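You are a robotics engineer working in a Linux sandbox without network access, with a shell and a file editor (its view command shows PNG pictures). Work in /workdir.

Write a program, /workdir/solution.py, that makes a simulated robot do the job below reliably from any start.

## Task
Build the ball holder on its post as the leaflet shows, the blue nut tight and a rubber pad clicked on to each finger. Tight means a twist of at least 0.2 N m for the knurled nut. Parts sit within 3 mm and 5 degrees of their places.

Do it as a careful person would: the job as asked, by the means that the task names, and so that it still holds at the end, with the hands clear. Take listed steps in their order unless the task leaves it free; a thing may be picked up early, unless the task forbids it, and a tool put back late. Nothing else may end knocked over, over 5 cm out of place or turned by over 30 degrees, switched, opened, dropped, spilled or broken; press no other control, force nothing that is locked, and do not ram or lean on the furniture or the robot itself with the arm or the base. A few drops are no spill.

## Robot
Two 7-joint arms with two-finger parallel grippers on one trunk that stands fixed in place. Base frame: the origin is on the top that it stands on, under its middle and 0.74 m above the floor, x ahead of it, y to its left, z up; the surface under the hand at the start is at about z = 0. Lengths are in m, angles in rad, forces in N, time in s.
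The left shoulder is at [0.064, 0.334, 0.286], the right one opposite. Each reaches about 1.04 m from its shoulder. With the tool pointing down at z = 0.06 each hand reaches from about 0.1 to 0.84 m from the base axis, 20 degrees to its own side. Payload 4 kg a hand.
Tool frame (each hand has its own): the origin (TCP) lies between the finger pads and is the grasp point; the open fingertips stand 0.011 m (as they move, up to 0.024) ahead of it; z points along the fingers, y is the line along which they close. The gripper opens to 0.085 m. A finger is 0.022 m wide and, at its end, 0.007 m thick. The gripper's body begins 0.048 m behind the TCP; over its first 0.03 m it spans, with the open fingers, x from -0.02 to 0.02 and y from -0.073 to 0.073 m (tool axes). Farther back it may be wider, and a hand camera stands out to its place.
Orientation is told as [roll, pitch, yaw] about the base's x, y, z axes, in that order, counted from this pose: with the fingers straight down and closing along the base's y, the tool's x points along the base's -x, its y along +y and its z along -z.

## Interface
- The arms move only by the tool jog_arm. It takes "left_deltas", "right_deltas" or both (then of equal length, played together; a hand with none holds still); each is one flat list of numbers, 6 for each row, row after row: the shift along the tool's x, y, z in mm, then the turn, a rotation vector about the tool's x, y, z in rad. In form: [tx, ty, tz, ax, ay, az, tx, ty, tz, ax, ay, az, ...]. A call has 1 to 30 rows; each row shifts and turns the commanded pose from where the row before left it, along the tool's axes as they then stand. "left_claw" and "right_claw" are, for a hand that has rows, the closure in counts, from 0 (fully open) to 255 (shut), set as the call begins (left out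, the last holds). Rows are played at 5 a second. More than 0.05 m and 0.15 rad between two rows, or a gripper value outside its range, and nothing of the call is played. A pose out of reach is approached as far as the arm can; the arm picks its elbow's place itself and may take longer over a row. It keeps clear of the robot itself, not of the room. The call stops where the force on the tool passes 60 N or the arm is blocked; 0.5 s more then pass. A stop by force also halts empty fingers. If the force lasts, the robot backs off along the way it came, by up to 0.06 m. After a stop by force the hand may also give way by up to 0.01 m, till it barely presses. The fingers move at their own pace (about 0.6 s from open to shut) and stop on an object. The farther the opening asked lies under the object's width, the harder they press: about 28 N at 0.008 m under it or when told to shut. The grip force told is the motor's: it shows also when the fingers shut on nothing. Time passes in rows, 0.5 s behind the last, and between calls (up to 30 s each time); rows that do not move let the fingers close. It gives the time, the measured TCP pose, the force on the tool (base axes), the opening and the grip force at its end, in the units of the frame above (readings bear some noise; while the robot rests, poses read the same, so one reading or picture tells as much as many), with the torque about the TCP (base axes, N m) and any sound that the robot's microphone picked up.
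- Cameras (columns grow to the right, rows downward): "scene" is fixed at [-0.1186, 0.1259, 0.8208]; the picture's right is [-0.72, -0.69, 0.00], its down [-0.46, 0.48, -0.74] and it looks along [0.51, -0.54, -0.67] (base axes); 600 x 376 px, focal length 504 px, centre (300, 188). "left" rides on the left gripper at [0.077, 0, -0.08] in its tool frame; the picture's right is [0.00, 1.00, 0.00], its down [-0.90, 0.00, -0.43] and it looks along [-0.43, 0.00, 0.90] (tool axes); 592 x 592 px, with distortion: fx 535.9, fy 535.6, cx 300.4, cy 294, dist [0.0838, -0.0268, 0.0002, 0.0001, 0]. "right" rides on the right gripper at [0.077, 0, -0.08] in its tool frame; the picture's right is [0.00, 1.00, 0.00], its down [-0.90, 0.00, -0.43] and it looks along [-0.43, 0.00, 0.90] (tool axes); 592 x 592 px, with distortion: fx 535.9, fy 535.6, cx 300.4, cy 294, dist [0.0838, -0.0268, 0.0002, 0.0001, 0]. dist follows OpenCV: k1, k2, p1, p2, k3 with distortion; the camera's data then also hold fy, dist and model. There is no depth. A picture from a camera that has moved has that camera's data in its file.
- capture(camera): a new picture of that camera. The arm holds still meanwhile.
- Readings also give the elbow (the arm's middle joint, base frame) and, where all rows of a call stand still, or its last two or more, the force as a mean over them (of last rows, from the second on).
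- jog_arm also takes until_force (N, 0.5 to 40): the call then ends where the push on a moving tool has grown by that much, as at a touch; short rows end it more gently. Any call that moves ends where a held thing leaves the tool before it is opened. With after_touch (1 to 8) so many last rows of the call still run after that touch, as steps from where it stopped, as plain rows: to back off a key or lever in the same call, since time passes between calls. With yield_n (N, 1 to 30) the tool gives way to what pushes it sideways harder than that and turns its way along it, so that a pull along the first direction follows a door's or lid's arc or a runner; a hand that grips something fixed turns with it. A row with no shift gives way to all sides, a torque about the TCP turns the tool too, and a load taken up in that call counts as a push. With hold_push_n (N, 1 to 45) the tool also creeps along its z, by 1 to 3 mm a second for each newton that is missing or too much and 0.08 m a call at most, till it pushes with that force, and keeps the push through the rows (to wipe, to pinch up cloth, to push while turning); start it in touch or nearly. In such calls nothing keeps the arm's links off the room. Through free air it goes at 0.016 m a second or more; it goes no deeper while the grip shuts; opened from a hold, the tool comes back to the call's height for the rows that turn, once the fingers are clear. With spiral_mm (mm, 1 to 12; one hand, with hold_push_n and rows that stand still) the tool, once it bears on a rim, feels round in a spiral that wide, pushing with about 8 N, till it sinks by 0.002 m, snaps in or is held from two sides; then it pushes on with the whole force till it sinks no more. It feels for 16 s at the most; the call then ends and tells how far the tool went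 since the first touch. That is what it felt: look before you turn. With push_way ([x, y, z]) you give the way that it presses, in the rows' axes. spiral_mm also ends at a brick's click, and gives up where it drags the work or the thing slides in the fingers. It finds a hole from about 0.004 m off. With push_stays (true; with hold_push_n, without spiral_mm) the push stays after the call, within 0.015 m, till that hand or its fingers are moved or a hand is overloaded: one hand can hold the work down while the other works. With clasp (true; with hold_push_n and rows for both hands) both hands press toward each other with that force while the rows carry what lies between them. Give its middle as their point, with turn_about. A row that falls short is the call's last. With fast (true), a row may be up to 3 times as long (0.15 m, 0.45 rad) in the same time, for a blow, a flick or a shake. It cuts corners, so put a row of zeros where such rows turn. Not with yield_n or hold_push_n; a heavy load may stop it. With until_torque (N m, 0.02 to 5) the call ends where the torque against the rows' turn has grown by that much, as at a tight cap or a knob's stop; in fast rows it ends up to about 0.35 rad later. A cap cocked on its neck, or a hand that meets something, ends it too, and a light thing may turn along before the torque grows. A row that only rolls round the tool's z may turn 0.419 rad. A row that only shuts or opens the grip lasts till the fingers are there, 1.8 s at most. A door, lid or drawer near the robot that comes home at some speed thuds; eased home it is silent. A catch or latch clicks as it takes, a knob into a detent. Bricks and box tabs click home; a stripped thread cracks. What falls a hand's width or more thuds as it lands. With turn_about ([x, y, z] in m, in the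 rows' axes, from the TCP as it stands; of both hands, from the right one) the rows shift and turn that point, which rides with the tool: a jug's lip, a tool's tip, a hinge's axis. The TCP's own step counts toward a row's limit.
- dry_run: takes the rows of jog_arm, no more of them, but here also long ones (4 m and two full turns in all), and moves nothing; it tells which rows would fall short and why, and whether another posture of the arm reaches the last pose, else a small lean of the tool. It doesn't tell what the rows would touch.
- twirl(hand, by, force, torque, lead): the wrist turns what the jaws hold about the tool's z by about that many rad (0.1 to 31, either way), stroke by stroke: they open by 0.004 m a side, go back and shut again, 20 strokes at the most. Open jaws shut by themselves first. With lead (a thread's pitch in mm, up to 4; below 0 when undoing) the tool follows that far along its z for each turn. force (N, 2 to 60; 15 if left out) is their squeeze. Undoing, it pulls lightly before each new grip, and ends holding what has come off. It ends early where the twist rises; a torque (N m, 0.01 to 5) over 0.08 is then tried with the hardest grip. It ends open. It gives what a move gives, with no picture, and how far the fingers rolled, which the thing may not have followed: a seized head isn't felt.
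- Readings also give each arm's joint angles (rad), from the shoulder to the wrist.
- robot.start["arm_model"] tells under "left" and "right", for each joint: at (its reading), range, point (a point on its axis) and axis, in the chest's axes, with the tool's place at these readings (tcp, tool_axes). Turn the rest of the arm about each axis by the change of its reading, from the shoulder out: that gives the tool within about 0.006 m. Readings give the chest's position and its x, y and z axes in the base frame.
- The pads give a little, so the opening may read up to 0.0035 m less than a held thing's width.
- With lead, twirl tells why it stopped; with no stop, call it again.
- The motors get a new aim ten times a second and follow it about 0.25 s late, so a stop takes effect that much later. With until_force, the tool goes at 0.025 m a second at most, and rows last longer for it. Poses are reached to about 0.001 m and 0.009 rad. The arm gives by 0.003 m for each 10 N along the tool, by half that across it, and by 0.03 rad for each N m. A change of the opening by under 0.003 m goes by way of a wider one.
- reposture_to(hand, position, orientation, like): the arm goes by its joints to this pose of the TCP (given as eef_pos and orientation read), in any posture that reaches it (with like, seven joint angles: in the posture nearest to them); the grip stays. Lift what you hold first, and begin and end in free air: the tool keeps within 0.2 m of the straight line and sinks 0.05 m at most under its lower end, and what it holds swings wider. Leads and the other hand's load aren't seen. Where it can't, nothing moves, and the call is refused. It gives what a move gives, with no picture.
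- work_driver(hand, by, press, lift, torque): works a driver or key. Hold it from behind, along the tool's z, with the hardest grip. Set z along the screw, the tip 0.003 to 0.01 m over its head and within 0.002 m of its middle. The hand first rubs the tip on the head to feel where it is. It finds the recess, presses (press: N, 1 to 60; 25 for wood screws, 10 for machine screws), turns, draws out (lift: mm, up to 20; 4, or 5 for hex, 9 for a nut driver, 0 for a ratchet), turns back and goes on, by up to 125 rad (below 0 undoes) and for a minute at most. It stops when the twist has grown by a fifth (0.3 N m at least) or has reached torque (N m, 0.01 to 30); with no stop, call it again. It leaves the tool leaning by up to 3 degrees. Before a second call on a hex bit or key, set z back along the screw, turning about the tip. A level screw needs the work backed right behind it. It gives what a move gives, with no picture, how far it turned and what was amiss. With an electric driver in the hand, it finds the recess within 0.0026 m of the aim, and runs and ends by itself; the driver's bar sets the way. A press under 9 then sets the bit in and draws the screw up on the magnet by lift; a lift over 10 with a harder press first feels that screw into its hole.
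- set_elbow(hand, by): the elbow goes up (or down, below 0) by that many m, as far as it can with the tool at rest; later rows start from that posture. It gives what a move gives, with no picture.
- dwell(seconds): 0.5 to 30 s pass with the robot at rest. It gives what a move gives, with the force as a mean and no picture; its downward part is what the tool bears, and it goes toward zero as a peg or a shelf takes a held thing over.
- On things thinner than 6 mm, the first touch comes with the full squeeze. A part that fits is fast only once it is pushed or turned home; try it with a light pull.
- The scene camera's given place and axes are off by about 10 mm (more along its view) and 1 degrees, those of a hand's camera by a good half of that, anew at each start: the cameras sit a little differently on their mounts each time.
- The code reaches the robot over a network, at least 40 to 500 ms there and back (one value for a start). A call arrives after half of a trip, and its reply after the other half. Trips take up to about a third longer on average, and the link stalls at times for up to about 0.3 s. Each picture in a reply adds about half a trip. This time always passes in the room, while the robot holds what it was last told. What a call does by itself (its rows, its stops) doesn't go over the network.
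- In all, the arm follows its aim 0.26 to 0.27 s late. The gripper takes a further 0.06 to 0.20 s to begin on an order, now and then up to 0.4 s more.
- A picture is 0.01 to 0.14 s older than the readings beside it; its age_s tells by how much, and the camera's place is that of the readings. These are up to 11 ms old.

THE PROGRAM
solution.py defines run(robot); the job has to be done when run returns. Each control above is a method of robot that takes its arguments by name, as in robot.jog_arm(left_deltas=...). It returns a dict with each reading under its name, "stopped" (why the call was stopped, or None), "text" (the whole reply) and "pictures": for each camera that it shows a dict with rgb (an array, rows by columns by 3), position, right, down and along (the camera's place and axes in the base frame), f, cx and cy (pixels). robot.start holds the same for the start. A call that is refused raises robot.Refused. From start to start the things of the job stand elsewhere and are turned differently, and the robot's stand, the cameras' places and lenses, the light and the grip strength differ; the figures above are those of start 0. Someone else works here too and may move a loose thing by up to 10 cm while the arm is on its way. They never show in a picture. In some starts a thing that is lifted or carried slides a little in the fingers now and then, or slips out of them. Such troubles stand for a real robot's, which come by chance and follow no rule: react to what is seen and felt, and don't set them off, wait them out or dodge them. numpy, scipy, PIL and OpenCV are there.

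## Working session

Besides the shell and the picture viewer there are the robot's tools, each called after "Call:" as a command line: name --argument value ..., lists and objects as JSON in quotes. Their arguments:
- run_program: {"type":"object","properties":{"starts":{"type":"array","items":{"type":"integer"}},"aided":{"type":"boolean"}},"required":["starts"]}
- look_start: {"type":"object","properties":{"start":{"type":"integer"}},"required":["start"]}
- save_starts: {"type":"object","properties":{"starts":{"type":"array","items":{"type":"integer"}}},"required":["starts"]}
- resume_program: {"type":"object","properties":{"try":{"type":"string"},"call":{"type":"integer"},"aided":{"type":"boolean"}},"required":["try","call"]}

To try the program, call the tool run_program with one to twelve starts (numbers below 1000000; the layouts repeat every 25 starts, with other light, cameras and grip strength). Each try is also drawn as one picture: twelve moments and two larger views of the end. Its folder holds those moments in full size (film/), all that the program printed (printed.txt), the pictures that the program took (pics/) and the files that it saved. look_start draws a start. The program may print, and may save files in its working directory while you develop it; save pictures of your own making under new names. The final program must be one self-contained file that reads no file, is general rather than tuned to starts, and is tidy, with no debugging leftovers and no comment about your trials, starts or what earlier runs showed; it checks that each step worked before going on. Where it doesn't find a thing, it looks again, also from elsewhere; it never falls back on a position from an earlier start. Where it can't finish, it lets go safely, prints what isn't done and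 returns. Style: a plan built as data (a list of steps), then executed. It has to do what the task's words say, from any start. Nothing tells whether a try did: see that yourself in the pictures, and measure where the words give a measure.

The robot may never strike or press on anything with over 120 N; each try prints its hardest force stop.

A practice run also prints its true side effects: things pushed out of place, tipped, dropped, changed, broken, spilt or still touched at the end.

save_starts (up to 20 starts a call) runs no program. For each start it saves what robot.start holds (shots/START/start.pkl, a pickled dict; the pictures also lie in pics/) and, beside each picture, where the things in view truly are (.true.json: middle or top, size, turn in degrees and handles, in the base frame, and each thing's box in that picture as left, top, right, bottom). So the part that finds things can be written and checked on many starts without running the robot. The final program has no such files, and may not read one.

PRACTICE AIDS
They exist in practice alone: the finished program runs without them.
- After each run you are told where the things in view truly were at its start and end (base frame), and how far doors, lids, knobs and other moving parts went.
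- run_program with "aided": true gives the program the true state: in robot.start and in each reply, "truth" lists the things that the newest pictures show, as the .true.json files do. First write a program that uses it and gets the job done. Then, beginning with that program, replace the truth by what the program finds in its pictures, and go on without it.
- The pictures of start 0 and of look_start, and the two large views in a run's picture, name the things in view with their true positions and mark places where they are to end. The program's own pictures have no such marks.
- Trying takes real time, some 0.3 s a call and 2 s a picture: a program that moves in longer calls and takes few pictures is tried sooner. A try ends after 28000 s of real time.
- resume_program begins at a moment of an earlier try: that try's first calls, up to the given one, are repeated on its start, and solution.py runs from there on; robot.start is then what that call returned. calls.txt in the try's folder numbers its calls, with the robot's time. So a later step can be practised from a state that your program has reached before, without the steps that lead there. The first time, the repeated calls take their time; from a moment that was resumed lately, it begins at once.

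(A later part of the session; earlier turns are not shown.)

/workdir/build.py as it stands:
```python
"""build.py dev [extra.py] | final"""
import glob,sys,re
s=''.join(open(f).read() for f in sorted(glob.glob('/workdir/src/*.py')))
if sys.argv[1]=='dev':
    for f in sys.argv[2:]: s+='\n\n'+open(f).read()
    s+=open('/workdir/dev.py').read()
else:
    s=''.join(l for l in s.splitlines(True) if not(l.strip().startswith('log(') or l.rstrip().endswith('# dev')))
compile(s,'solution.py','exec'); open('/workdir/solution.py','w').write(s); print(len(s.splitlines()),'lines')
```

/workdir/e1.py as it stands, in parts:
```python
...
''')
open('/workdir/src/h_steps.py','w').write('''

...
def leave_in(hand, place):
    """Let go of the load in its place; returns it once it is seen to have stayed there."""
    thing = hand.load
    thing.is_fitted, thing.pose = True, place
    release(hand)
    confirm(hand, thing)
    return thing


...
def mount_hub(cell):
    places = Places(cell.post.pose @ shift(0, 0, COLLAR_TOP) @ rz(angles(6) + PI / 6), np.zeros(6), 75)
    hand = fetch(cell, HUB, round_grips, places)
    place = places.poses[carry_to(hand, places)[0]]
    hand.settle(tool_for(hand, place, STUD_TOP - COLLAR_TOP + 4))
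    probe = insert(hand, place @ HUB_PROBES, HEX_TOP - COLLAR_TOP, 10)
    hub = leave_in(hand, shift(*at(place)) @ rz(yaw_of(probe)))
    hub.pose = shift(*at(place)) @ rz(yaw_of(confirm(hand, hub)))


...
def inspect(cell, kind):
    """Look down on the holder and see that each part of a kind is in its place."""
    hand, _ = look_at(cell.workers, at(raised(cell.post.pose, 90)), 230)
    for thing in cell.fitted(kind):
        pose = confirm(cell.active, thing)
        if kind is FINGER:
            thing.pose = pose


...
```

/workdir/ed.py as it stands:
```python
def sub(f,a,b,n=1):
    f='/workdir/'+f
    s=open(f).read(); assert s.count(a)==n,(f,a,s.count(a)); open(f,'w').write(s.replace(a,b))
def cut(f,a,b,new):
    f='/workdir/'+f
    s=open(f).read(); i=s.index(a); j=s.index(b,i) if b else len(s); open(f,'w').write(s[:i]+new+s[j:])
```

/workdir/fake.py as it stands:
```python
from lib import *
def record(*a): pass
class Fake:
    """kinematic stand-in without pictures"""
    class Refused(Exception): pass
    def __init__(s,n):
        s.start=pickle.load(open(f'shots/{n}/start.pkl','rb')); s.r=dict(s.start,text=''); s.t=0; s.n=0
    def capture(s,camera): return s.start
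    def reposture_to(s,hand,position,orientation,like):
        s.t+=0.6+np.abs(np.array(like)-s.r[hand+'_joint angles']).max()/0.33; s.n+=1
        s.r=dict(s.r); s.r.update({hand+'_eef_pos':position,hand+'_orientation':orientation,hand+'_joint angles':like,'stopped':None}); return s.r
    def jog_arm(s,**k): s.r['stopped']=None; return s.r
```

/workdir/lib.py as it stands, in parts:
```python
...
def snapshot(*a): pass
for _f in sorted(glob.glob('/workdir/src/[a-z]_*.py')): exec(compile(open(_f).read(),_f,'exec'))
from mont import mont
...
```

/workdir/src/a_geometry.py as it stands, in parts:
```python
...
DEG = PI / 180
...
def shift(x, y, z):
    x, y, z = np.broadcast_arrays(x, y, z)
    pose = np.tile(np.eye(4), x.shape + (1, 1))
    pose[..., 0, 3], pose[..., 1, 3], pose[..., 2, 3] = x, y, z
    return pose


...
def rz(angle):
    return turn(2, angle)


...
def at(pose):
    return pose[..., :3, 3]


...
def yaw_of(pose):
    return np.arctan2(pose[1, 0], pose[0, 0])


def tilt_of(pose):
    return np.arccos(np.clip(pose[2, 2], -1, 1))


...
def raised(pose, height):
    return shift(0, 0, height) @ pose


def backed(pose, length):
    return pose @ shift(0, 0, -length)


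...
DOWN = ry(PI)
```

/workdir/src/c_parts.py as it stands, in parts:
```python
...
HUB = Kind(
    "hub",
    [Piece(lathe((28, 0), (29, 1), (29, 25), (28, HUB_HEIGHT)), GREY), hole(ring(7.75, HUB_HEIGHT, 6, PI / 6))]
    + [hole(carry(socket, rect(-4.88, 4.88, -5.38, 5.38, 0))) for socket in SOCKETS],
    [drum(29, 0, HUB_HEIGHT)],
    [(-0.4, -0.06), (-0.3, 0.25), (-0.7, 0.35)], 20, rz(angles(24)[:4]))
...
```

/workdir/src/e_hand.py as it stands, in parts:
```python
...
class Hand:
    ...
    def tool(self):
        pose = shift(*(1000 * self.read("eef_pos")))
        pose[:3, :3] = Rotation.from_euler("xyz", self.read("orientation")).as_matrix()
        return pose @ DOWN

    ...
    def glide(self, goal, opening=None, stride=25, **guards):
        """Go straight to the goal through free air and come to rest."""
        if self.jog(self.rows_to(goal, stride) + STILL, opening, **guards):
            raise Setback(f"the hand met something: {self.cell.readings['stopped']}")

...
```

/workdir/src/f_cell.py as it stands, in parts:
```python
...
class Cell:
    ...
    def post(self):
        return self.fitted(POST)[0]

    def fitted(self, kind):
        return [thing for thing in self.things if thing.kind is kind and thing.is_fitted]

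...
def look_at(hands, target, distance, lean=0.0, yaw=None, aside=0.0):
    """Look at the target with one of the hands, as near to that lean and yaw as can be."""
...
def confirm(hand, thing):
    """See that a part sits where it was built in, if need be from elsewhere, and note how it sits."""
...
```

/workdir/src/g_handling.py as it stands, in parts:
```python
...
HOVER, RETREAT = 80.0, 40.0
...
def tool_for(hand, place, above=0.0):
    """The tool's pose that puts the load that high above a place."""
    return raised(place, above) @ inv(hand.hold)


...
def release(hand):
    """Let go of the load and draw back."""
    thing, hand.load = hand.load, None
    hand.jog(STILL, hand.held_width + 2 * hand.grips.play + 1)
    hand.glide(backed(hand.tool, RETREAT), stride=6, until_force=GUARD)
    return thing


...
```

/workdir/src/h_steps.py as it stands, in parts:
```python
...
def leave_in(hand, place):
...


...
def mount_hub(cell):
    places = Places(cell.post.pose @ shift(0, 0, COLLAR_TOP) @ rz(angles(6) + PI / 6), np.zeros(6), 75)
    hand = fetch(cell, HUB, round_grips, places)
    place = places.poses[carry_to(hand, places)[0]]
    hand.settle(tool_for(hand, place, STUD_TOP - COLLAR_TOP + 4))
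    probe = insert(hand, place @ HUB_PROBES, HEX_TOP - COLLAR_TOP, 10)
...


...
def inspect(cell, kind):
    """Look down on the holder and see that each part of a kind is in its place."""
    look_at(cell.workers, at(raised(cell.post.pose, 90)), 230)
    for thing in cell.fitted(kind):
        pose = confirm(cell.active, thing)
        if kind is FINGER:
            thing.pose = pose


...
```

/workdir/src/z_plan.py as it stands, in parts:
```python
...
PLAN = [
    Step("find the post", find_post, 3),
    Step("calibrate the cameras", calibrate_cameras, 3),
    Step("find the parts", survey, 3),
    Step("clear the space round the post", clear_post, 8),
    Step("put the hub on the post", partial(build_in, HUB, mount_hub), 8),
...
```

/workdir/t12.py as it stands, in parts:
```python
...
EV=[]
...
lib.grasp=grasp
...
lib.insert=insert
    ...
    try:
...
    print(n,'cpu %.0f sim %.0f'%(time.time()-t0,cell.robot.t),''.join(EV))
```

```bash
cd /workdir; grep -c "def leave_in" src/h_steps.py; cat > e2.py <<'E'
from ed import *
sub('src/h_steps.py','''    """Let go of the load in its place; returns it once it is seen to have stayed there."""
    thing = hand.load
    thing.is_fitted, thing.pose = True, place
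    release(hand)
    confirm(hand, thing)
    return thing
''','''    """Let go of the load in its place; returns how it is then seen to sit."""
    hand.load.is_fitted, hand.load.pose = True, place
    return confirm(hand, release(hand))
''')
sub('src/h_steps.py','''    hub = leave_in(hand, shift(*at(place)) @ rz(yaw_of(probe)))
    hub.pose = shift(*at(place)) @ rz(yaw_of(confirm(hand, hub)))
''','''    seen = leave_in(hand, shift(*at(place)) @ rz(yaw_of(probe)))
    cell.fitted(HUB)[0].pose = shift(*at(place)) @ rz(yaw_of(seen))
''')
sub('src/h_steps.py','''    hand, _ = look_at(cell.workers, at(raised(cell.post.pose, 90)), 230)
''','''    look_at(cell.workers, at(raised(cell.post.pose, 90)), 230)
''')
sub('t12.py','''def insert(hand,place,*a): hand.glide(tool_for(hand,place)); EV.append('>%d '%(tilt_of(hand.tool@DOWN)/DEG)); return 0''',
'''def insert(hand,probes,*a): hand.glide(tool_for(hand,probes[0])); EV.append('>%d '%(tilt_of(hand.tool@DOWN)/DEG)); hand.has_heard_snap=True; return probes[0]
def twirl(hand): hand.glide(backed(hand.tool,RETREAT)); EV.append('tw '); return True
lib.twirl=twirl''')
sub('t12.py','''        for step in [clear_post,mount_hub,mount_fingers]: step(cell); EV.append('| ')
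    except Setback as e: print('FAIL',step.__name__,repr(e))''','''        for step in lib.PLAN[3:]: step.action(cell); EV.append('| ')
    except Setback as e: print('FAIL',step.name,repr(e))''')
sub('lib.py','[a-y]_*.py','[a-z]_*.py')
sub('fake.py','''s.r=dict(s.start); s.t=0''','''s.r=dict(s.start,text=''); s.t=0''')
E
python e2.py; cat t11.py; timeout 550 python t12.py 7 0
```

```text
1
from lib import *
from fake import Fake
import lib
lib.record=lambda *a:None
def world(n):
    cell=Cell(Fake(n)); cell.things=[Thing(KINDS.get(k,LEAFLET),p,f) for k,p,f in pickle.load(open(f'world{n}.pkl','rb'))]
    for hand in cell.hands[::-1]:
        side = cell.post.pose[1, 3] - 430 * hand.arm.sign
        side = min(side, -330) if hand.side == "right" else max(side, 330)
        x, y, yaw = grid([200, 280, 360], side + hand.arm.sign * np.array([-40, 0, 60, 250]), angles(8))
        hand.rest = cheapest([hand.ways_to(shift(x, y, 400) @ rz(yaw) @ DOWN, np.abs(y - side) / 40)]).posture
        hand.travel(hand.rest)
    cell.workers=[h for h in cell.hands if (slack(h.arm.solve(raised(cell.post.pose, 150) @ rz(angles(4)) @ DOWN)) > 0.15).any()]
    return cell
if __name__=='__main__':
  for n in (0,5,7,8,20,21):
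    cell=world(n); hub=cell.loose(HUB)[0]; hub.pose=cell.post.pose@shift(0,0,34)@rz(PI/6); hub.is_fitted=True
    fs=cell.loose(FINGER); f=fs[0]
    for k,x in enumerate(fs[1:]): x.pose=hub.pose@SOCKETS[k]; x.is_fitted=True
    print('world',n,at(cell.post.pose))
    for side in (1,-1):
        T,roll,flip=grid(np.array([25,35,45,55])*DEG,np.array([0,12,22])*DEG,[0,PI])
        # roll toward the spindle's upper side
        tools=BELLY@rz(side*(PI/2+roll))@ry(-PI/2-T)@shift(-4,0,5.5-tip_reach(20))@rz(PI-flip)
        el=np.arcsin(-tools[:,2,2])/DEG
        g=Grips(tools,None,20.6,5,None)
        def best(pose,rise):
            out=''
            for h in cell.workers:
                TT=pose@tools
                ws=list(h.ways([raised(TT,rise),TT,backed(TT,40)],np.zeros(len(TT)),gripper_balls(g),[f]))
                out+='%s%2d '%(h.side[0],len({w.number for w in ws}))
            return out
        row=[]
        for k in range(6):
            for j,x in enumerate(fs[1:]): x.pose=hub.pose@SOCKETS[(k+1+j)%6]
            row.append(best(hub.pose@SOCKETS[k],50))
        print(' side',side,'sockets',' | '.join(row))
        print('         stands ',' | '.join(best(s.pose@STAND_HOLES[1]@rz(a),55) for s in cell.loose(STAND) for a in (0,PI)))
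  print(el.round())
7 cpu 83 sim 574 r:ger20/26r:pad21/0r:pad21/0r:pad21/15| r:hub58/0>0 | r:ger20/7>80 l:ger20/28>65 r:ger20/27>65 l:ger20/41>76 l:ger20/6l:ger20/28>65 l:ger10/1>0 l:ger20/15l:ger20/24>77 | r:isc45/0>0 | l:nut27/0>0 tw tw tw | | l:pad21/0>0 l:pad21/0>0 r:pad21/0>0 r:pad21/0>0 r:pad21/0>0 r:pad21/30l:pad21/0>0 | | 
0 cpu 54 sim 497 r:ger20/2r:pad21/0r:pad21/15| r:hub58/45r:hub58/0>0 | r:ger20/15>86 r:ger20/9>85 r:ger20/15>67 r:ger20/27>66 r:ger20/23>78 r:ger16/16r:ger20/7>22 | r:isc45/0>0 | r:nut27/0>0 tw tw tw | | r:pad21/0>0 r:pad21/0>0 r:pad21/0>0 r:pad21/0>0 r:pad21/29r:pad21/0>0 r:pad21/15r:pad21/0>0 | | 
```

```bash
cd /workdir; python build.py dev
free -m
```

```text
1736 lines
               total        used        free      shared  buff/cache   available
Mem:            3984         308        3608          13         288        3676
Swap:              0           0           0
```

Call:
run_program --starts '[0,1,2,3,4,5,6,7]' --aided true

```text
start 0: the program ran to its end; ended at 491 s after 271 calls; force stops 0; side effects: holder finger4 is still touched; picture: runs/018_start0/film.png
truly, at the start (base frame, m): holder hub middle [0.174, -0.354, 0.013], turned 81.0 degrees; holder finger middle [0.511, -0.325, 0.01], turned 99.0 degrees; holder finger middle [0.356, -0.177, 0.03], turned 29.0 degrees; holder finger middle [0.491, -0.493, 0.01], turned -99.0 degrees; holder finger middle [0.061, -0.636, 0.009], turned 33.0 degrees; holder finger middle [0.259, -0.62, 0.009], turned 75.0 degrees; holder finger middle [0.555, -0.765, 0.009], turned 156.0 degrees; clamp disc middle [0.124, -0.787, 0.004], turned 130.0 degrees; knurled nut middle [0.282, -0.821, 0.008], turned 20.0 degrees; rubber pad middle [0.248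, -0.228, 0.009], turned 142.0 degrees; rubber pad middle [0.374, -0.553, 0.009], turned -4.0 degrees; rubber pad middle [0.19, -0.522, 0.009], turned 69.0 degrees; rubber pad middle [0.163, -0.689, 0.009], turned 16.0 degrees; rubber pad middle [0.5, -0.667, 0.009], turned -157.0 degrees; rubber pad middle [0.352, -0.834, 0.009], turned 12.0 degrees; air coupling middle [0.37, 0.02, 0.024], turned -90.0 degrees
truly, at the end (base frame, m): holder hub middle [0.315, -0.48, 0.047], turned 33.0 degrees; holder finger middle [0.511, -0.325, 0.01], turned 99.0 degrees; holder finger middle [0.356, -0.177, 0.03], turned 29.0 degrees; holder finger middle [0.491, -0.493, 0.01], turned -99.0 degrees; holder finger middle [0.061, -0.636, 0.009], turned 33.0 degrees; holder finger middle [0.361, -0.454, 0.546], turned 29.0 degrees; clamp disc middle [0.124, -0.787, 0.004], turned 130.0 degrees; knurled nut middle [0.282, -0.821, 0.008], turned 20.0 degrees; rubber pad middle [0.248, -0.228, 0.009], turned 142.0 degrees; rubber pad middle [0.285, -0.72, 0.009], turned -12.0 degrees; rubber pad middle [0.165, -0.541, 0.009], turned 64.0 degrees; rubber pad middle [0.163, -0.689, 0.009], turned 16.0 degrees; rubber pad middle [0.352, -0.834, 0.009], turned 12.0 degrees; relief valve middle [0.37, 0.12, 0.027], turned -90.0 degrees; leaflet middle [0.649, 0.34, 0.133], turned -90.0 degrees
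Stopped, as no way to reach it. Not done: put the six fingers in the hub; put the disc on the fingers' heels; screw the nut tight; see that the fingers are clamped in their places; click a pad on to each finger; take the hands away.
t 491.2 cpu 65 calls 271

start 1: the program ran to its end; ended at 426 s after 246 calls; force stops 0; side effects: holder finger4 is still touched; picture: runs/018_start1/film.png
truly, at the start (base frame, m): holder hub middle [0.288, 0.136, 0.013], turned -113.0 degrees; holder finger middle [0.106, 0.115, 0.009], turned 87.0 degrees; holder finger middle [0.349, 0.38, 0.01], turned 129.0 degrees; holder finger middle [0.131, -0.011, 0.01], turned -128.0 degrees; holder finger middle [0.488, 0.079, 0.009], turned -147.0 degrees; holder finger middle [0.236, 0.026, 0.011], turned 171.0 degrees; holder finger middle [0.489, -0.198, 0.009], turned -85.0 degrees; clamp disc middle [0.164, -0.194, 0.004], turned -160.0 degrees; knurled nut middle [0.254, -0.117, 0.008], turned -87.0 degrees; rubber pad middle [0.113, 0.268, 0.009], turned -131.0 degrees; rubber pad middle [0.218, 0.198, 0.009], turned 87.0 degrees; rubber pad middle [0.261, 0.22, 0.009], turned 64.0 degrees; rubber pad middle [0.31, -0.284, 0.009], turned -10.0 degrees; rubber pad middle [0.364, -0.314, 0.009], turned -170.0 degrees; rubber pad middle [0.444, -0.03, 0.009], turned 128.0 degrees; finger stand middle [0.39, -0.195, 0.011], turned -90.0 degrees
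truly, at the end (base frame, m): holder hub middle [0.315, 0.02, 0.047], turned -151.0 degrees; holder finger middle [0.106, 0.115, 0.009], turned 87.0 degrees; holder finger middle [0.349, 0.38, 0.01], turned 129.0 degrees; holder finger middle [0.131, -0.011, 0.01], turned -128.0 degrees; holder finger middle [0.488, 0.079, 0.009], turned -147.0 degrees; holder finger middle [0.265, -0.007, 0.48], turned -151.0 degrees; clamp disc middle [0.164, -0.194, 0.004], turned -160.0 degrees; knurled nut middle [0.254, -0.117, 0.008], turned -87.0 degrees; rubber pad middle [0.113, 0.268, 0.009], turned -131.0 degrees; rubber pad middle [0.218, 0.198, 0.009], turned 87.0 degrees; rubber pad middle [0.261, 0.22, 0.009], turned 64.0 degrees; sight tube middle [0.288, 0.529, 0.038], turned 180.0 degrees; air coupling middle [0.37, 0.52, 0.024], turned -90.0 degrees; test gauge middle [0.37, 0.57, 0.026], turned -90.0 degrees; sight tube middle [0.288, 0.575, 0.038], turned 180.0 degrees; sight tube middle [0.242, 0.529, 0.038], turned 180.0 degrees
Stopped, as no way to reach it. Not done: put the six fingers in the hub; put the disc on the fingers' heels; screw the nut tight; see that the fingers are clamped in their places; click a pad on to each finger; take the hands away.
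t 425.4 cpu 51 calls 246

start 2: the program ran to its end; ended at 533 s after 301 calls; force stops 0; side effects: holder finger2 is still touched; picture: runs/018_start2/film.png
truly, at the start (base frame, m): holder hub middle [0.482, 0.132, 0.013], turned -76.0 degrees; holder finger middle [0.35, 0.282, 0.03], turned -23.0 degrees; holder finger middle [0.463, -0.003, 0.009], turned 168.0 degrees; holder finger middle [0.192, -0.093, 0.01], turned 38.0 degrees; holder finger middle [0.469, -0.1, 0.01], turned 31.0 degrees; holder finger middle [0.381, -0.401, 0.009], turned 152.0 degrees; holder finger middle [0.282, -0.204, 0.009], turned 164.0 degrees; clamp disc middle [0.193, 0.002, 0.004], turned -22.0 degrees; knurled nut middle [0.295, -0.063, 0.008], turned 29.0 degrees; rubber pad middle [0.34, 0.113, 0.009], turned 46.0 degrees; rubber pad middle [0.12, 0.078, 0.009], turned 178.0 degrees; rubber pad middle [0.137, 0.184, 0.009], turned -52.0 degrees; rubber pad middle [0.287, 0.119, 0.009], turned 124.0 degrees; rubber pad middle [0.461, -0.217, 0.009], turned 160.0 degrees; rubber pad middle [0.22, -0.306, 0.009], turned -163.0 degrees; finger stand middle [0.39, -0.195, 0.011], turned -90.0 degrees
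truly, at the end (base frame, m): holder hub middle [0.315, 0.02, 0.047], turned -89.0 degrees; holder finger middle [0.499, -0.012, 0.01], turned 167.0 degrees; holder finger middle [0.315, -0.037, 0.516], turned -91.0 degrees; holder finger middle [0.492, -0.131, 0.009], turned 33.0 degrees; holder finger middle [0.381, -0.401, 0.009], turned 152.0 degrees; holder finger middle [0.282, -0.204, 0.009], turned 164.0 degrees; clamp disc middle [0.165, -0.04, 0.004], turned -45.0 degrees; knurled nut middle [0.195, -0.16, 0.008], turned 29.0 degrees; rubber pad middle [0.435, 0.2, 0.009], turned 49.0 degrees; rubber pad middle [0.12, 0.078, 0.009], turned 178.0 degrees; rubber pad middle [0.137, 0.184, 0.009], turned -52.0 degrees; rubber pad middle [0.225, 0.17, 0.009], turned 109.0 degrees; rubber pad middle [0.461, -0.217, 0.009], turned 160.0 degrees; rubber pad middle [0.22, -0.306, 0.009], turned -163.0 degrees; air coupling middle [0.37, 0.52, 0.024], turned -90.0 degrees; fitting stand middle [0.37, 0.57, 0.008], turned -90.0 degrees
Stopped, as no way to reach it. Not done: put the six fingers in the hub; put the disc on the fingers' heels; screw the nut tight; see that the fingers are clamped in their places; click a pad on to each finger; take the hands away.
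t 532.4 cpu 56 calls 301

start 3: the program ran to its end; ended at 965 s after 462 calls; force stops 0; side effects: holder finger0 is still touched; picture: runs/018_start3/film.png
truly, at the start (base frame, m): holder hub middle [0.123, -0.054, 0.013], turned 10.0 degrees; holder finger middle [0.297, 0.382, 0.009], turned -106.0 degrees; holder finger middle [0.384, 0.019, 0.011], turned -11.0 degrees; holder finger middle [0.478, 0.017, 0.01], turned 163.0 degrees; holder finger middle [0.174, -0.194, 0.01], turned 2.0 degrees; holder finger middle [0.229, 0.043, 0.009], turned -59.0 degrees; holder finger middle [0.331, -0.225, 0.01], turned 155.0 degrees; knurled nut middle [0.182, 0.145, 0.008], turned 119.0 degrees; rubber pad middle [0.323, 0.131, 0.009], turned -88.0 degrees; rubber pad middle [0.232, 0.222, 0.009], turned 88.0 degrees; rubber pad middle [0.573, 0.219, 0.009], turned 10.0 degrees; rubber pad middle [0.256, -0.076, 0.009], turned -150.0 degrees; rubber pad middle [0.516, -0.247, 0.009], turned 147.0 degrees; finger stand middle [0.399, -0.224, 0.011], turned -97.0 degrees; leaflet middle [0.654, -0.05, 0.133], turned -91.0 degrees; finger stand middle [0.39, 0.235, 0.011], turned -90.0 degrees
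truly, at the end (base frame, m): holder hub middle [0.315, 0.02, 0.047], turned 31.0 degrees; holder finger middle [0.267, 0.05, 0.546], turned 150.0 degrees; holder finger middle [0.27, -0.007, 0.078], turned -149.0 degrees; holder finger middle [0.315, 0.073, 0.078], turned 91.0 degrees; holder finger middle [0.316, -0.033, 0.078], turned -89.0 degrees; holder finger middle [0.361, 0.047, 0.078], turned 31.0 degrees; holder finger middle [0.361, -0.006, 0.078], turned -29.0 degrees; knurled nut middle [0.182, 0.145, 0.008], turned 119.0 degrees; rubber pad middle [0.496, 0.14, 0.009], turned -84.0 degrees; rubber pad middle [0.232, 0.222, 0.009], turned 88.0 degrees; rubber pad middle [0.573, 0.219, 0.009], turned 10.0 degrees; rubber pad middle [0.222, -0.364, 0.009], turned -147.0 degrees; rubber pad middle [0.255, -0.16, 0.009], turned -162.0 degrees; finger stand middle [0.399, -0.224, 0.011], turned -97.0 degrees
Stopped, as no way to reach it. Not done: put the six fingers in the hub; put the disc on the fingers' heels; screw the nut tight; see that the fingers are clamped in their places; click a pad on to each finger; take the hands away.
t 964.9 cpu 110 calls 461

start 4: the program ran to its end; ended at 933 s after 531 calls; force stops 0; side effects: holder finger1 is still touched; picture: runs/018_start4/film.png
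truly, at the start (base frame, m): holder hub middle [0.108, 0.046, 0.013], turned 39.0 degrees; holder finger middle [0.46, 0.067, 0.009], turned -122.0 degrees; holder finger middle [0.227, 0.214, 0.01], turned 174.0 degrees; holder finger middle [0.26, 0.094, 0.011], turned 117.0 degrees; holder finger middle [0.177, -0.301, 0.01], turned 89.0 degrees; holder finger middle [0.518, -0.287, 0.009], turned -99.0 degrees; holder finger middle [0.5, -0.156, 0.009], turned 98.0 degrees; clamp disc middle [0.402, -0.064, 0.004], turned -149.0 degrees; knurled nut middle [0.312, -0.269, 0.008], turned -145.0 degrees; rubber pad middle [0.182, 0.083, 0.009], turned 74.0 degrees; rubber pad middle [0.143, 0.244, 0.009], turned -12.0 degrees; rubber pad middle [0.185, 0.337, 0.009], turned 52.0 degrees; rubber pad middle [0.26, -0.299, 0.009], turned -40.0 degrees; rubber pad middle [0.323, -0.062, 0.009], turned 154.0 degrees; rubber pad middle [0.129, -0.176, 0.009], turned 67.0 degrees; finger stand middle [0.39, -0.195, 0.011], turned -90.0 degrees
truly, at the end (base frame, m): holder hub middle [0.315, 0.02, 0.047], turned 87.0 degrees; holder finger middle [0.313, -0.033, 0.078], turned -93.0 degrees; holder finger middle [0.269, 0.049, 0.516], turned 150.0 degrees; holder finger middle [0.268, -0.004, 0.078], turned -153.0 degrees; holder finger middle [0.362, 0.044, 0.078], turned 27.0 degrees; holder finger middle [0.318, 0.073, 0.078], turned 87.0 degrees; holder finger middle [0.359, -0.009, 0.078], turned -33.0 degrees; clamp disc middle [0.464, -0.041, 0.004], turned -149.0 degrees; knurled nut middle [0.312, -0.269, 0.008], turned -145.0 degrees; rubber pad middle [0.182, 0.083, 0.009], turned 74.0 degrees; rubber pad middle [0.143, 0.244, 0.009], turned -12.0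 degrees; rubber pad middle [0.185, 0.337, 0.009], turned 52.0 degrees; rubber pad middle [0.26, -0.299, 0.009], turned -40.0 degrees; rubber pad middle [0.285, -0.159, 0.009], turned 146.0 degrees; rubber pad middle [0.129, -0.176, 0.009], turned 67.0 degrees
Stopped, as no way to reach it. Not done: put the six fingers in the hub; put the disc on the fingers' heels; screw the nut tight; see that the fingers are clamped in their places; click a pad on to each finger; take the hands away.
t 933.1 cpu 98 calls 531

start 5: the program ran to its end; ended at 965 s after 559 calls; force stops 0; side effects: holder finger1 is still touched; picture: runs/018_start5/film.png
truly, at the start (base frame, m): holder hub middle [0.083, 0.098, 0.013], turned -97.0 degrees; holder finger middle [0.451, 0.044, 0.009], turned 64.0 degrees; holder finger middle [0.254, 0.041, 0.012], turned 168.0 degrees; holder finger middle [0.185, 0.133, 0.01], turned 113.0 degrees; holder finger middle [0.341, -0.345, 0.009], turned 139.0 degrees; holder finger middle [0.22, -0.031, 0.009], turned 165.0 degrees; holder finger middle [0.516, -0.337, 0.009], turned -157.0 degrees; clamp disc middle [0.113, -0.032, 0.004], turned -64.0 degrees; knurled nut middle [0.421, 0.073, 0.008], turned 73.0 degrees; rubber pad middle [0.252, 0.226, 0.009], turned 23.0 degrees; rubber pad middle [0.277, 0.13, 0.009], turned -156.0 degrees; rubber pad middle [0.466, -0.082, 0.009], turned 68.0 degrees; rubber pad middle [0.379, -0.076, 0.009], turned -78.0 degrees; rubber pad middle [0.212, -0.111, 0.009], turned 29.0 degrees; finger stand middle [0.39, -0.195, 0.011], turned -90.0 degrees; finger stand middle [0.39, 0.235, 0.011], turned -90.0 degrees
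truly, at the end (base frame, m): holder hub middle [0.315, 0.02, 0.047], turned -30.0 degrees; holder finger middle [0.361, 0.046, 0.078], turned 30.0 degrees; holder finger middle [0.315, 0.072, 0.492], turned 85.0 degrees; holder finger middle [0.269, -0.007, 0.078], turned -150.0 degrees; holder finger middle [0.269, 0.046, 0.078], turned 150.0 degrees; holder finger middle [0.33, 0.071, 0.035], turned 17.0 degrees; holder finger middle [0.315, -0.033, 0.078], turned -90.0 degrees; clamp disc middle [0.113, -0.032, 0.004], turned -64.0 degrees; knurled nut middle [0.494, 0.14, 0.008], turned 114.0 degrees; rubber pad middle [0.252, 0.226, 0.009], turned 23.0 degrees; rubber pad middle [0.255, 0.171, 0.009], turned -153.0 degrees; rubber pad middle [0.466, -0.082, 0.009], turned 68.0 degrees; rubber pad middle [0.495, -0.011, 0.009], turned -43.0 degrees; rubber pad middle [0.212, -0.111, 0.009], turned 29.0 degrees; air coupling middle [0.37, 0.52, 0.024], turned -90.0 degrees; sight tube middle [0.288, 0.529, 0.038], turned 180.0 degrees
Stopped, as no way to reach it. Not done: put the six fingers in the hub; put the disc on the fingers' heels; screw the nut tight; see that the fingers are clamped in their places; click a pad on to each finger; take the hands away.
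t 964.8 cpu 141 calls 557

start 6: the program ran to its end; ended at 634 s after 380 calls; force stops 0; side effects: holder finger4 is still touched; picture: runs/018_start6/film.png
truly, at the start (base frame, m): holder hub middle [0.287, 0.218, 0.013], turned 146.0 degrees; holder finger middle [0.178, 0.143, 0.009], turned -56.0 degrees; holder finger middle [0.458, -0.099, 0.01], turned 155.0 degrees; holder finger middle [0.169, -0.064, 0.01], turned -162.0 degrees; holder finger middle [0.266, -0.423, 0.01], turned -113.0 degrees; holder finger middle [0.307, -0.2, 0.009], turned -25.0 degrees; holder finger middle [0.183, -0.141, 0.011], turned -92.0 degrees; clamp disc middle [0.157, -0.023, 0.004], turned -110.0 degrees; knurled nut middle [0.362, -0.041, 0.008], turned 9.0 degrees; rubber pad middle [0.192, -0.23, 0.009], turned -85.0 degrees; rubber pad middle [0.37, -0.122, 0.009], turned 32.0 degrees; rubber pad middle [0.263, -0.036, 0.009], turned -22.0 degrees; rubber pad middle [0.382, -0.221, 0.009], turned -96.0 degrees; rubber pad middle [0.143, -0.247, 0.009], turned -58.0 degrees; rubber pad middle [0.249, -0.224, 0.009], turned 37.0 degrees; parts bin middle [0.59, 0.195, 0.063], turned -88.0 degrees
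truly, at the end (base frame, m): holder hub middle [0.265, -0.13, 0.047], turned 150.0 degrees; holder finger middle [0.178, 0.143, 0.009], turned -56.0 degrees; holder finger middle [0.458, -0.099, 0.01], turned 155.0 degrees; holder finger middle [0.219, -0.157, 0.077], turned -150.0 degrees; holder finger middle [0.266, -0.423, 0.01], turned -113.0 degrees; holder finger middle [0.316, -0.103, 0.547], turned 31.0 degrees; holder finger middle [0.357, -0.493, 0.009], turned 169.0 degrees; clamp disc middle [0.157, -0.023, 0.004], turned -110.0 degrees; knurled nut middle [0.408, -0.007, 0.008], turned 1.0 degrees; rubber pad middle [0.204, -0.281, 0.009], turned -93.0 degrees; rubber pad middle [0.444, -0.19, 0.009], turned 26.0 degrees; rubber pad middle [0.235, 0.11, 0.009], turned -25.0 degrees; rubber pad middle [0.382, -0.221, 0.009], turned -96.0 degrees; rubber pad middle [0.143, -0.247, 0.009], turned -58.0 degrees; rubber pad middle [0.415, -0.372, 0.009], turned 48.0 degrees; air coupling middle [0.32, 0.37, 0.024], turned -90.0 degrees
Stopped, as no way to reach it. Not done: put the six fingers in the hub; put the disc on the fingers' heels; screw the nut tight; see that the fingers are clamped in their places; click a pad on to each finger; take the hands away.
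t 634.2 cpu 94 calls 380

start 7: the program ran to its end; ended at 1404 s after 715 calls; force stops 0; side effects: none; picture: runs/018_start7/film.png
truly, at the start (base frame, m): holder hub middle [0.427, -0.026, 0.013], turned 42.0 degrees; holder finger middle [0.248, 0.119, 0.009], turned 60.0 degrees; holder finger middle [0.131, 0.088, 0.01], turned -106.0 degrees; holder finger middle [0.041, 0.207, 0.01], turned 17.0 degrees; holder finger middle [0.412, -0.204, 0.009], turned -104.0 degrees; holder finger middle [0.172, -0.161, 0.009], turned -35.0 degrees; clamp disc middle [0.437, -0.362, 0.004], turned 151.0 degrees; knurled nut middle [0.075, -0.171, 0.008], turned 172.0 degrees; rubber pad middle [0.283, -0.047, 0.009], turned 22.0 degrees; rubber pad middle [0.346, 0.215, 0.009], turned -160.0 degrees; rubber pad middle [0.146, -0.075, 0.009], turned -74.0 degrees; rubber pad middle [0.057, -0.218, 0.009], turned 19.0 degrees; rubber pad middle [0.326, -0.209, 0.009], turned -177.0 degrees; leaflet middle [0.604, -0.133, 0.133], turned -89.0 degrees; parts bin middle [0.59, 0.195, 0.063], turned -88.0 degrees; finger stand middle [0.324, 0.084, 0.011], turned -91.0 degrees
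truly, at the end (base frame, m): holder hub middle [0.265, -0.13, 0.047], turned 28.0 degrees; holder finger middle [0.221, -0.102, 0.078], turned 148.0 degrees; holder finger middle [0.311, -0.106, 0.078], turned 27.0 degrees; holder finger middle [0.219, -0.154, 0.079], turned -152.0 degrees; holder finger middle [0.263, -0.182, 0.078], turned -92.0 degrees; holder finger middle [0.309, -0.158, 0.078], turned -32.0 degrees; holder finger middle [0.267, -0.078, 0.078], turned 88.0 degrees; clamp disc middle [0.265, -0.13, 0.072], turned -149.0 degrees; knurled nut middle [0.265, -0.13, 0.083], turned 118.0 degrees; rubber pad middle [0.197, -0.087, 0.114], turned 86.0 degrees; rubber pad middle [0.262, -0.21, 0.114], turned 167.0 degrees; rubber pad middle [0.268, -0.05, 0.114], turned -49.0 degrees; rubber pad middle [0.194, -0.167, 0.115], turned -10.0 degrees; rubber pad middle [0.336, -0.093, 0.114], turned -116.0 degrees; rubber pad middle [0.333, -0.173, 0.114], turned -152.0 degrees; air coupling middle [0.32, 0.37, 0.024], turned -90.0 degrees
The ball holder is built.
t 1403.5 cpu 155 calls 712
```

```bash
cd /workdir; for s in 0 1 2; do echo "== $s"; grep -v "calib\|new \|snapshot" runs/018_start$s/log.txt | awk '/SETBACK/{n++} n<3' | tail -n 22 | cut -c1-210; done
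```

```text
== 0
[178 342] seat 1 2.27 [-0.9 -0.1  0.4] [-0.02  0.    0.03] False
[183 348] hold holder finger 0.92 0.91 0.62 [-0.04  0.52  0.27 -0.79  0.09 -0.54] E[1.7 0.9 0.6 1.2 0.3] E[1.2 0.5 1.1 1.1 0.7]
[187 355] probe 1 0.17 [-0.4 -0.6  0.5]
[191 361] probe 2 0.72 [-0.5 -0.6  0.3]
[195 367] probe 3 -0.04 [ 1.6 -1.2 -1.4]
[199 373] probe 4 1.88 [ 0.  -0.4  0.5]
[203 376] hold holder finger 0.94 0.94 0.62 [-0.07 -0.    0.07  0.04  0.17  0.01] E[ 1.2  1.1  1.4  0.6 -0.6] E[ 1.1  1.1  1.3  0.7 -0.7]
[207 383] probe 5 1.96 [ 1.1 -0.4  0.4]
[210 387] probe 6 1.95 [-1.4  0.3  1.2]
[214 393] probe 7 1.94 [-0.4 -0.5  0.6]
[218 398] probe 8 1.96 [ 0.3 -1.5  0.2]
[222 402] hold holder finger 0.94 0.92 0.62 [-0.02 -0.02 -0.08 -0.   -0.16  0.  ] E[ 1.2  0.5  1.5  0.8 -0.5] E[ 1.2  0.6  1.5  0.6 -0.6]
[226 408] probe 9 1.89 [ 0.  -0.9  1.1]
[230 414] probe 10 2.03 [-1.   0.2 -0.6]
[234 419] probe 11 1.96 [ 0.3 -0.2  0.1]
[238 425] probe 12 1.82 [ 0.7 -0.4  1.2]
[242 428] hold holder finger 0.98 0.95 0.62 [ 0.12 -0.4  -0.18  0.83  0.02  0.25] E[ 1.3  0.9  1.1  0.6 -0.6] E[1.7 1.1 0.8 0.9 0.1]
[246 435] probe 13 1.04 [ 0.7 -0.1  0.9]
[250 441] probe 14 1.07 [ 0.2 -0.3  0.8]
[254 447] probe 15 1.10 [-1.1 -0.2  0.7]
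[256 450] probe 16 1.14 [ 0.7 -0.5  0.8]
[256 450] SETBACK put the six fingers in the hub Setback('the holder finger does not go in')
== 1
[158 293] hold holder finger 0.92 0.92 0.80 [-0.08  0.04  0.17  0.16 -0.05  0.06] E[-0.1 -1.4  1.   0.4 -0.8] E[-0.1 -1.2  0.9  0.4 -0.6]
[162 299] probe 1 -0.23 [ 1.1 -0.2  0.8]
[166 304] probe 2 0.67 [-0.5 -0.6  1.3]
[170 310] probe 3 -0.70 [-0.5  0.   0.7]
[174 316] probe 4 -0.15 [ 0.6  0.7 -0.1]
[178 319] hold holder finger 0.92 0.93 0.80 [ 0.05 -0.03 -0.11 -0.35 -0.02  0.04] E[ 0.  -0.6  0.7  1.1  0.4] E[ 0.  -0.7  0.8  0.9  0.1]
[182 325] probe 5 0.60 [-0.6  0.   1.7]
[186 332] probe 6 -1.16 [ 0.4 -0.1 -0.2]
[190 337] probe 7 0.68 [-0.5 -0.1  0.3]
[194 343] probe 8 0.70 [ 0.2 -0.5  1.2]
[198 346] hold holder finger 0.93 0.93 0.80 [ 0.01 -0.01  0.03 -0.4  -0.04  0.07] E[ 0.7 -0.4  0.3  1.3 -0.9] E[ 0.7 -0.4  0.4  1.1 -0.7]
[202 352] probe 9 0.63 [-0.9  1.   2.1]
[206 358] probe 10 0.44 [-0.6  0.6  1. ]
[208 361] probe 11 0.23 [-0.4  0.4  1. ]
[212 367] probe 12 0.50 [ 0.4 -0.4  1.1]
[216 370] hold holder finger 0.92 0.92 0.80 [-0.01 -0.02  0.05 -0.27 -0.06  0.07] E[-0.  -1.4  1.   1.1  0.2] E[-0.  -1.4  1.   0.9  0. ]
[220 376] probe 13 0.59 [-0.3 -0.2  1.2]
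[224 381] probe 14 0.38 [ 0.2 -0.1  0.7]
[228 387] probe 15 0.59 [-0.6  0.6  0.7]
[231 391] probe 16 0.46 [0.3 0.1 0.2]
[231 391] SETBACK put the six fingers in the hub Setback('the holder finger does not go in')
[232 393] SETBACK put the six fingers in the hub OutOfReach('no way to reach it')
== 2
[212 390] probe 0 -1.83 [-0.7  0.4 -0.2]
[215 393] hold holder finger 0.76 0.76 0.82 [ 0.13 -0.   -0.09  0.21 -0.28  0.2 ] E[ 0.2 -0.6 -0.3  0.8 -1.7] E[ 0.3 -0.6 -0.3  0.9 -1.8]
[219 399] probe 1 -0.04 [-0.8  0.2  0.4]
[223 405] probe 2 -0.19 [-1.  -0.2  0.7]
[225 409] probe 3 -1.74 [ 0.  -0.6  0.4]
[229 415] probe 4 -0.07 [ 0.4 -0.1  1.1]
[233 419] hold holder finger 0.79 0.79 0.82 [ 0.06 -0.01 -0.04 -0.19 -0.27 -0.14] E[ 0.6 -0.2  0.1  0.9 -1.9] E[ 0.7 -0.2  0.1  1.3 -1.9]
[237 425] probe 5 -0.42 [ 0.  -0.3  0.7]
[241 431] probe 6 -0.31 [0.3 0.  1.4]
[245 438] probe 7 -0.11 [0.4 0.  0.9]
[249 444] probe 8 -0.27 [0.  0.7 0.9]
[252 446] hold holder finger 0.77 0.75 0.82 [-0.13  0.02  0.08  0.02  0.01 -0.03] E[ 0.6 -0.4  0.1  1.8 -1.8] E[ 0.4 -0.4  0.2  1.7 -1.8]
[255 451] probe 9 -0.22 [ 0.4 -0.4 -0.1]
[259 457] probe 10 -0.20 [-0.4  0.4  0.8]
[263 464] probe 11 -0.22 [ 1.2 -0.4  1.3]
[267 470] probe 12 -0.30 [-0.7  0.2  1. ]
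[271 473] hold holder finger 0.74 0.75 0.82 [-0.22  0.02  0.1   0.03  0.12 -0.  ] E[-0.   0.1  0.1  0.7 -1.6] E[-0.2  0.   0.2  0.6 -1.6]
[275 480] probe 13 -0.18 [0.  0.2 1. ]
[279 486] probe 14 -0.49 [0.6 0.8 1.5]
[283 492] probe 15 -0.39 [1.1 0.4 2. ]
[287 498] probe 16 -0.24 [-0.3  0.3  1. ]
[287 498] SETBACK put the six fingers in the hub Setback('the holder finger does not go in')
```

```bash
cd /workdir; for s in 0 1 2 3 4 5 6 7; do echo "== $s"; awk '/hub seen/{h=$0; sub(/.*hub seen/,"",h); printf "\nH%s :",h} /grasp holder/{g=$5} / probe /{printf " %s",$5} / seat /{printf " [S %s]",$5} /confirm holder/{printf " C%s",$6} /SETBACK/{printf " !!"; if(++n>1) exit} /grasp clamp/&&h{exit}' runs/018_start$s/log.txt | cut -c1-260; done
```

```text
== 0
 !! -4.30 [S 0.10]
H 0.59 0.21 [ 0.33  0.36  0.    0.    0.   -0.04] E[ -0.1   0.4   0.  -59.7   0. ] : -3.48 [S 2.27] [S 2.27] 0.17 0.72 -0.04 1.88 1.96 1.95 1.94 1.96 1.89 2.03 1.96 1.82 1.04 1.07 1.10 1.14 !!
== 1
 -3.50 [S 0.10]
H 0.56 0.12 [-0.85  0.16  0.    0.    0.    0.34] E[  0.9   0.2   0.  120.5   0. ] : -1.28 -0.23 0.67 -0.70 -0.15 0.60 -1.16 0.68 0.70 0.63 0.44 0.23 0.50 0.59 0.38 0.59 0.46 !! !!
== 2
 -4.80 [S -0.30] !!
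H 0.76 0.55 [-0.05  0.44  0.    0.    0.    0.14] E[  0.6  -0.2   0.  120.    0. ] : -1.83 -0.04 -0.19 -1.74 -0.07 -0.42 -0.31 -0.11 -0.27 -0.22 -0.20 -0.22 -0.30 -0.18 -0.49 -0.39 -0.24 !!
== 3
 -5.20 [S 0.20]
H 0.70 0.22 [-0.09  0.51  0.    0.    0.   -0.25] E[-0.2  0.3  0.  59.8  0. ] : -1.85 -3.99 [S 0.39] C0.81
H 0.88 0.27 [-0.3  -1.2   0.    0.    0.   -1.31] E[ 0.1  0.6  0.  59.7 -1. ] : -4.47 [S 0.64] C0.59
H 0.73 0.45 [-0.    0.18  0.    0.    0.   -0.22] E[ 0.4 -0.2  0.  59.8  0. ] : -5.75 [S -0.55] C0.74
H 0.76 0.41 [0.21 0.76 0.   0.   0.   0.57] E[-0.4  0.   0.  59.6  0. ] : -3.84 [S 0.23] C0.83
H 0.56 0.17 [-0.96 -0.03  0.    0.    0.   -0.77] E[-0.5  0.5  0.  59.3  0. ] : -4.71 [S 1.83] C0.72
H 0.71 0.12 [0.61 0.88 0.   0.   0.   0.5 ] E[-0.7 -0.5  0.  60.5  0. ] : -0.74 -1.54 -0.78 -0.74 -1.38 -0.20 -0.41 -0.37 -0.27 -0.71 0.23 0.24 0.21 -0.34 -0.36 -0.46 -0.30 !! !!
== 4
 -3.30 [S 0.30]
H 0.00 0.01 [-0.  0.  0.  0.  0. -0.] E[-0.  -0.2  0.  -0.   0. ] : -3.51 [S 0.51] C0.80
H 0.77 0.42 [-0.54 -0.77  0.    0.    0.   -2.24] E[ 0.   0.3  0.  -0.3  0. ] : -1.40 -0.66 -0.93 -0.75 -2.90 [S 0.73] C0.69
H 0.35 0.14 [ 0.29 -0.01  0.    0.    0.    0.08] E[ 0.   0.1  0.   0.1 -1. ] : -3.44 [S 0.93] C0.81 !!
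H 0.64 0.36 [-0.07 -0.65  0.    0.    0.   -0.36] E[-0.3 -0.6  0.  -0.4 -2. ] : -4.98 [S -0.42] C0.89
H 0.76 0.43 [-0.42 -0.67  0.    0.    0.   -0.26] E[ 0.6 -0.6  0.  -0.3 -1. ] : -4.64 [S 0.82] C0.82
H 0.64 0.15 [0.11 0.73 0.   0.   0.   0.81] E[-0.1  0.2  0.   0.8  0. ] : -4.12 [S 0.94] C0.79
H 0.69 0.11 [-0.15 -0.38  0.    0.    0.   -2.41] E[-0.1 -0.7  0.   0.6  0. ] : -0.31 -0.20 0.06 -0.18 -0.90 -1.72 -0.08 -0.27 -0.05 -2.02 -0.53 -0.19 -0.42 -0.01 -0.04 0.09 -0.14 !!
== 5
 !! !!
== 6
 !! !!
== 7
 -4.10 [S -0.00]
H 0.55 0.17 [-0.7   0.09  0.    0.    0.   -0.54] E[-0.4  0.6  0.  -0.3  0. ] : -0.39 -4.51 [S 1.45] C0.79
H 0.76 0.64 [ 0.04  0.16  0.    0.    0.   -0.16] E[0.  0.2 0.  0.  0. ] : -3.95 [S 0.84] C0.79
H 0.74 0.51 [-0.58 -0.6   0.    0.    0.   -1.3 ] E[-0.   0.6  0.  -0.1 -1. ] : -3.91 [S 0.76] C0.78
H 0.36 0.17 [0.19 0.13 0.   0.   0.   0.66] E[ 0.   0.2  0.   1.9 -1. ] : -4.86 [S 1.44] C0.79
H 0.42 0.15 [ 0.1   0.37  0.    0.    0.   -0.01] E[-0.3  0.1  0.   0.2  0. ] : -3.58 [S 0.32] C0.88
H 0.69 0.16 [0.03 1.32 0.   0.   0.   1.43] E[-0.3  0.7  0.   1.6  0. ] : -4.17 [S 0.13] C0.82
H 0.29 0.07 [-0.04 -0.15  0.    0.    0.    0.23] E[ 0.   0.2  0.  -0.6  0. ] : -4.18 [S 1.62] C0.62
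H 0.57 0.16 [ 0.37  0.77  0.    0.    0.   -0.14] E[0.  0.9 0.  0.1 0. ] : -2.48 [S 0.10] C0.80 C0.91 C0.88 C0.92 C0.91 C0.87 C0.91
```

```bash
cd /workdir; for s in 0 2 4; do echo "== $s"; grep -m1 -B3 -A3 SETBACK runs/018_start$s/log.txt | cut -c1-250; done; for s in 5 6; do echo "== $s"; grep  SETBACK runs/018_start$s/log.txt | head -7 | cut -c1-200; done; grep -h "thud\|heard" runs/018_start*/trace.txt | sed 's/.*heard/heard/' | sort | uniq -c
```

```text
== 0
[93 165] == snapshot clear the space round the post
[96 178] take hub right [ 174.31 -353.59   10.  ] 214.93 [ 0.33  0.05  0.    0.    0.   -0.  ] 8.99 162 E[  0.3   0.4   0.  -59.9   0. ]
[101 189] grasp hub 0.00 [0.1 0.2 0.1]
[102 190] SETBACK put the hub on the post Setback('the jaws did not close on the hub')
[106 205] new hub [ 213.3  -387.58   10.  ] 0.95 1.00 1
[106 205] take hub right [ 213.3  -387.58   10.  ] 205.15 [ 24.18 -45.73   0.     0.     0.     0.12] 8.84 164 E[  0.3   0.4   0.  -60.3   0. ]
[109 213] take hub right [ 212.92 -387.74   10.  ] 215.84 [-0.41  0.04  0.    0.    0.    0.  ] 8.14 140 E[ -0.1   0.3   0.  -60.3   0. ]
== 2
[175 327] take holder finger right [482.42 -99.85  10.6 ] 196.12 [ 0.04 -5.64  0.63 -0.05 -0.    0.11] 9.48 28 E[ 0.1  0.6 -0.2  0.2  1.2]
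[179 335] grasp holder finger 21.20 [ 0.4 -1.2  0.2]
[182 338] hold holder finger 0.65 0.79 0.89 [-0.2   0.42  0.   -1.28  1.02 -0.58] E[ 0.1 -0.5  0.7 -0.5  1.6] E[ 0.3 -0.1  0.9 -0.3  3.3]
[182 338] SETBACK put the six fingers in the hub OutOfReach('no way to reach it')
[186 344] hold holder finger 0.79 0.81 0.89 [ 0.03 -0.01 -0.1  -0.02 -0.12 -0.  ] E[-0.2 -0.1  0.2  0.5  2.4] E[-0.2 -0.1  0.3  0.5  2.4]
[186 344] carry 0 -0.53 [ 0.16  0.81 -0.38  1.52  0.24  1.    2.55]
[188 350] relay holder finger [ 505.97 -130.2    11.04] 0.34
== 4
[289 507] take holder finger left [ 509.65 -296.72   10.6 ] 212.52 [-1.15 -0.68 -0.35  0.01 -0.01  0.03] 10.65 17 E[ 0.7 -0.1  0.2  0.1  0.7]
[296 521] grasp holder finger 10.40 [0.2 0.4 0.4]
[299 523] hold holder finger 0.62 0.91 0.09 [ 0.81 -0.06 -0.04  0.18 -5.25 -0.51] E[ 0.3 -0.2 -0.9 -0.   0.1] E[ 0.1 -2.   1.4  0.5  1.2]
[299 523] SETBACK put the six fingers in the hub OutOfReach('no way to reach it')
[304 532] hold holder finger 0.59 0.96 0.10 [-0.46 -0.   -0.32  0.07  5.92  0.08] E[-0.3 -0.   3.9  1.2 -9.4] E[-0.3 -0.   1.2  1.1 -3.4]
[304 532] carry 1 1.01 [-0.14  1.04 -0.71  1.5  -0.01  1.05  2.  ]
[306 537] relay holder finger [464.84  79.86  13.89] -0.36
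== 5
[82 161] SETBACK clear the space round the post Setback("the hand met something: stopped in row 3 (left hand): the force on the tool changed by as much as was asked; the commanded pose now lies on the
[88 175] SETBACK clear the space round the post Setback("the hand met something: stopped in row 2 (left hand): the force on the tool changed by as much as was asked; the commanded pose now lies on the
[94 188] SETBACK clear the space round the post Setback("the hand met something: stopped in row 2 (left hand): the force on the tool changed by as much as was asked; the commanded pose now lies on the
[435 767] SETBACK put the six fingers in the hub OutOfReach('no way to reach it')
[477 827] SETBACK put the six fingers in the hub Setback('the holder finger does not sit in its place')
[544 933] SETBACK put the six fingers in the hub Setback("the hand met something: stopped in row 2 (right hand): the force on the tool changed by as much as was asked; the commanded pose now lies on t
[545 935] SETBACK put the six fingers in the hub OutOfReach('no way to reach it')
== 6
[129 225] SETBACK clear the space round the post Dropped('the part left the fingers')
[130 226] SETBACK clear the space round the post Setback('the hand met something: stopped in row 1 (right hand): the held thing left the tool; the commanded pose is now the measured one')
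[179 316] SETBACK clear the space round the post Setback('the jaws did not close on the rubber pad')
[365 600] SETBACK put the six fingers in the hub Setback('the holder finger does not go in')
[366 602] SETBACK put the six fingers in the hub OutOfReach('no way to reach it')
[367 604] SETBACK put the six fingers in the hub OutOfReach('no way to reach it')
[368 607] SETBACK put the six fingers in the hub OutOfReach('no way to reach it')
      5 heard: snap
      1 heard: snap | stopped in row 14 (right hand): the force on the tool changed by as much as was asked; the commanded pose now lies on the row's line, as far along as the tool got
```

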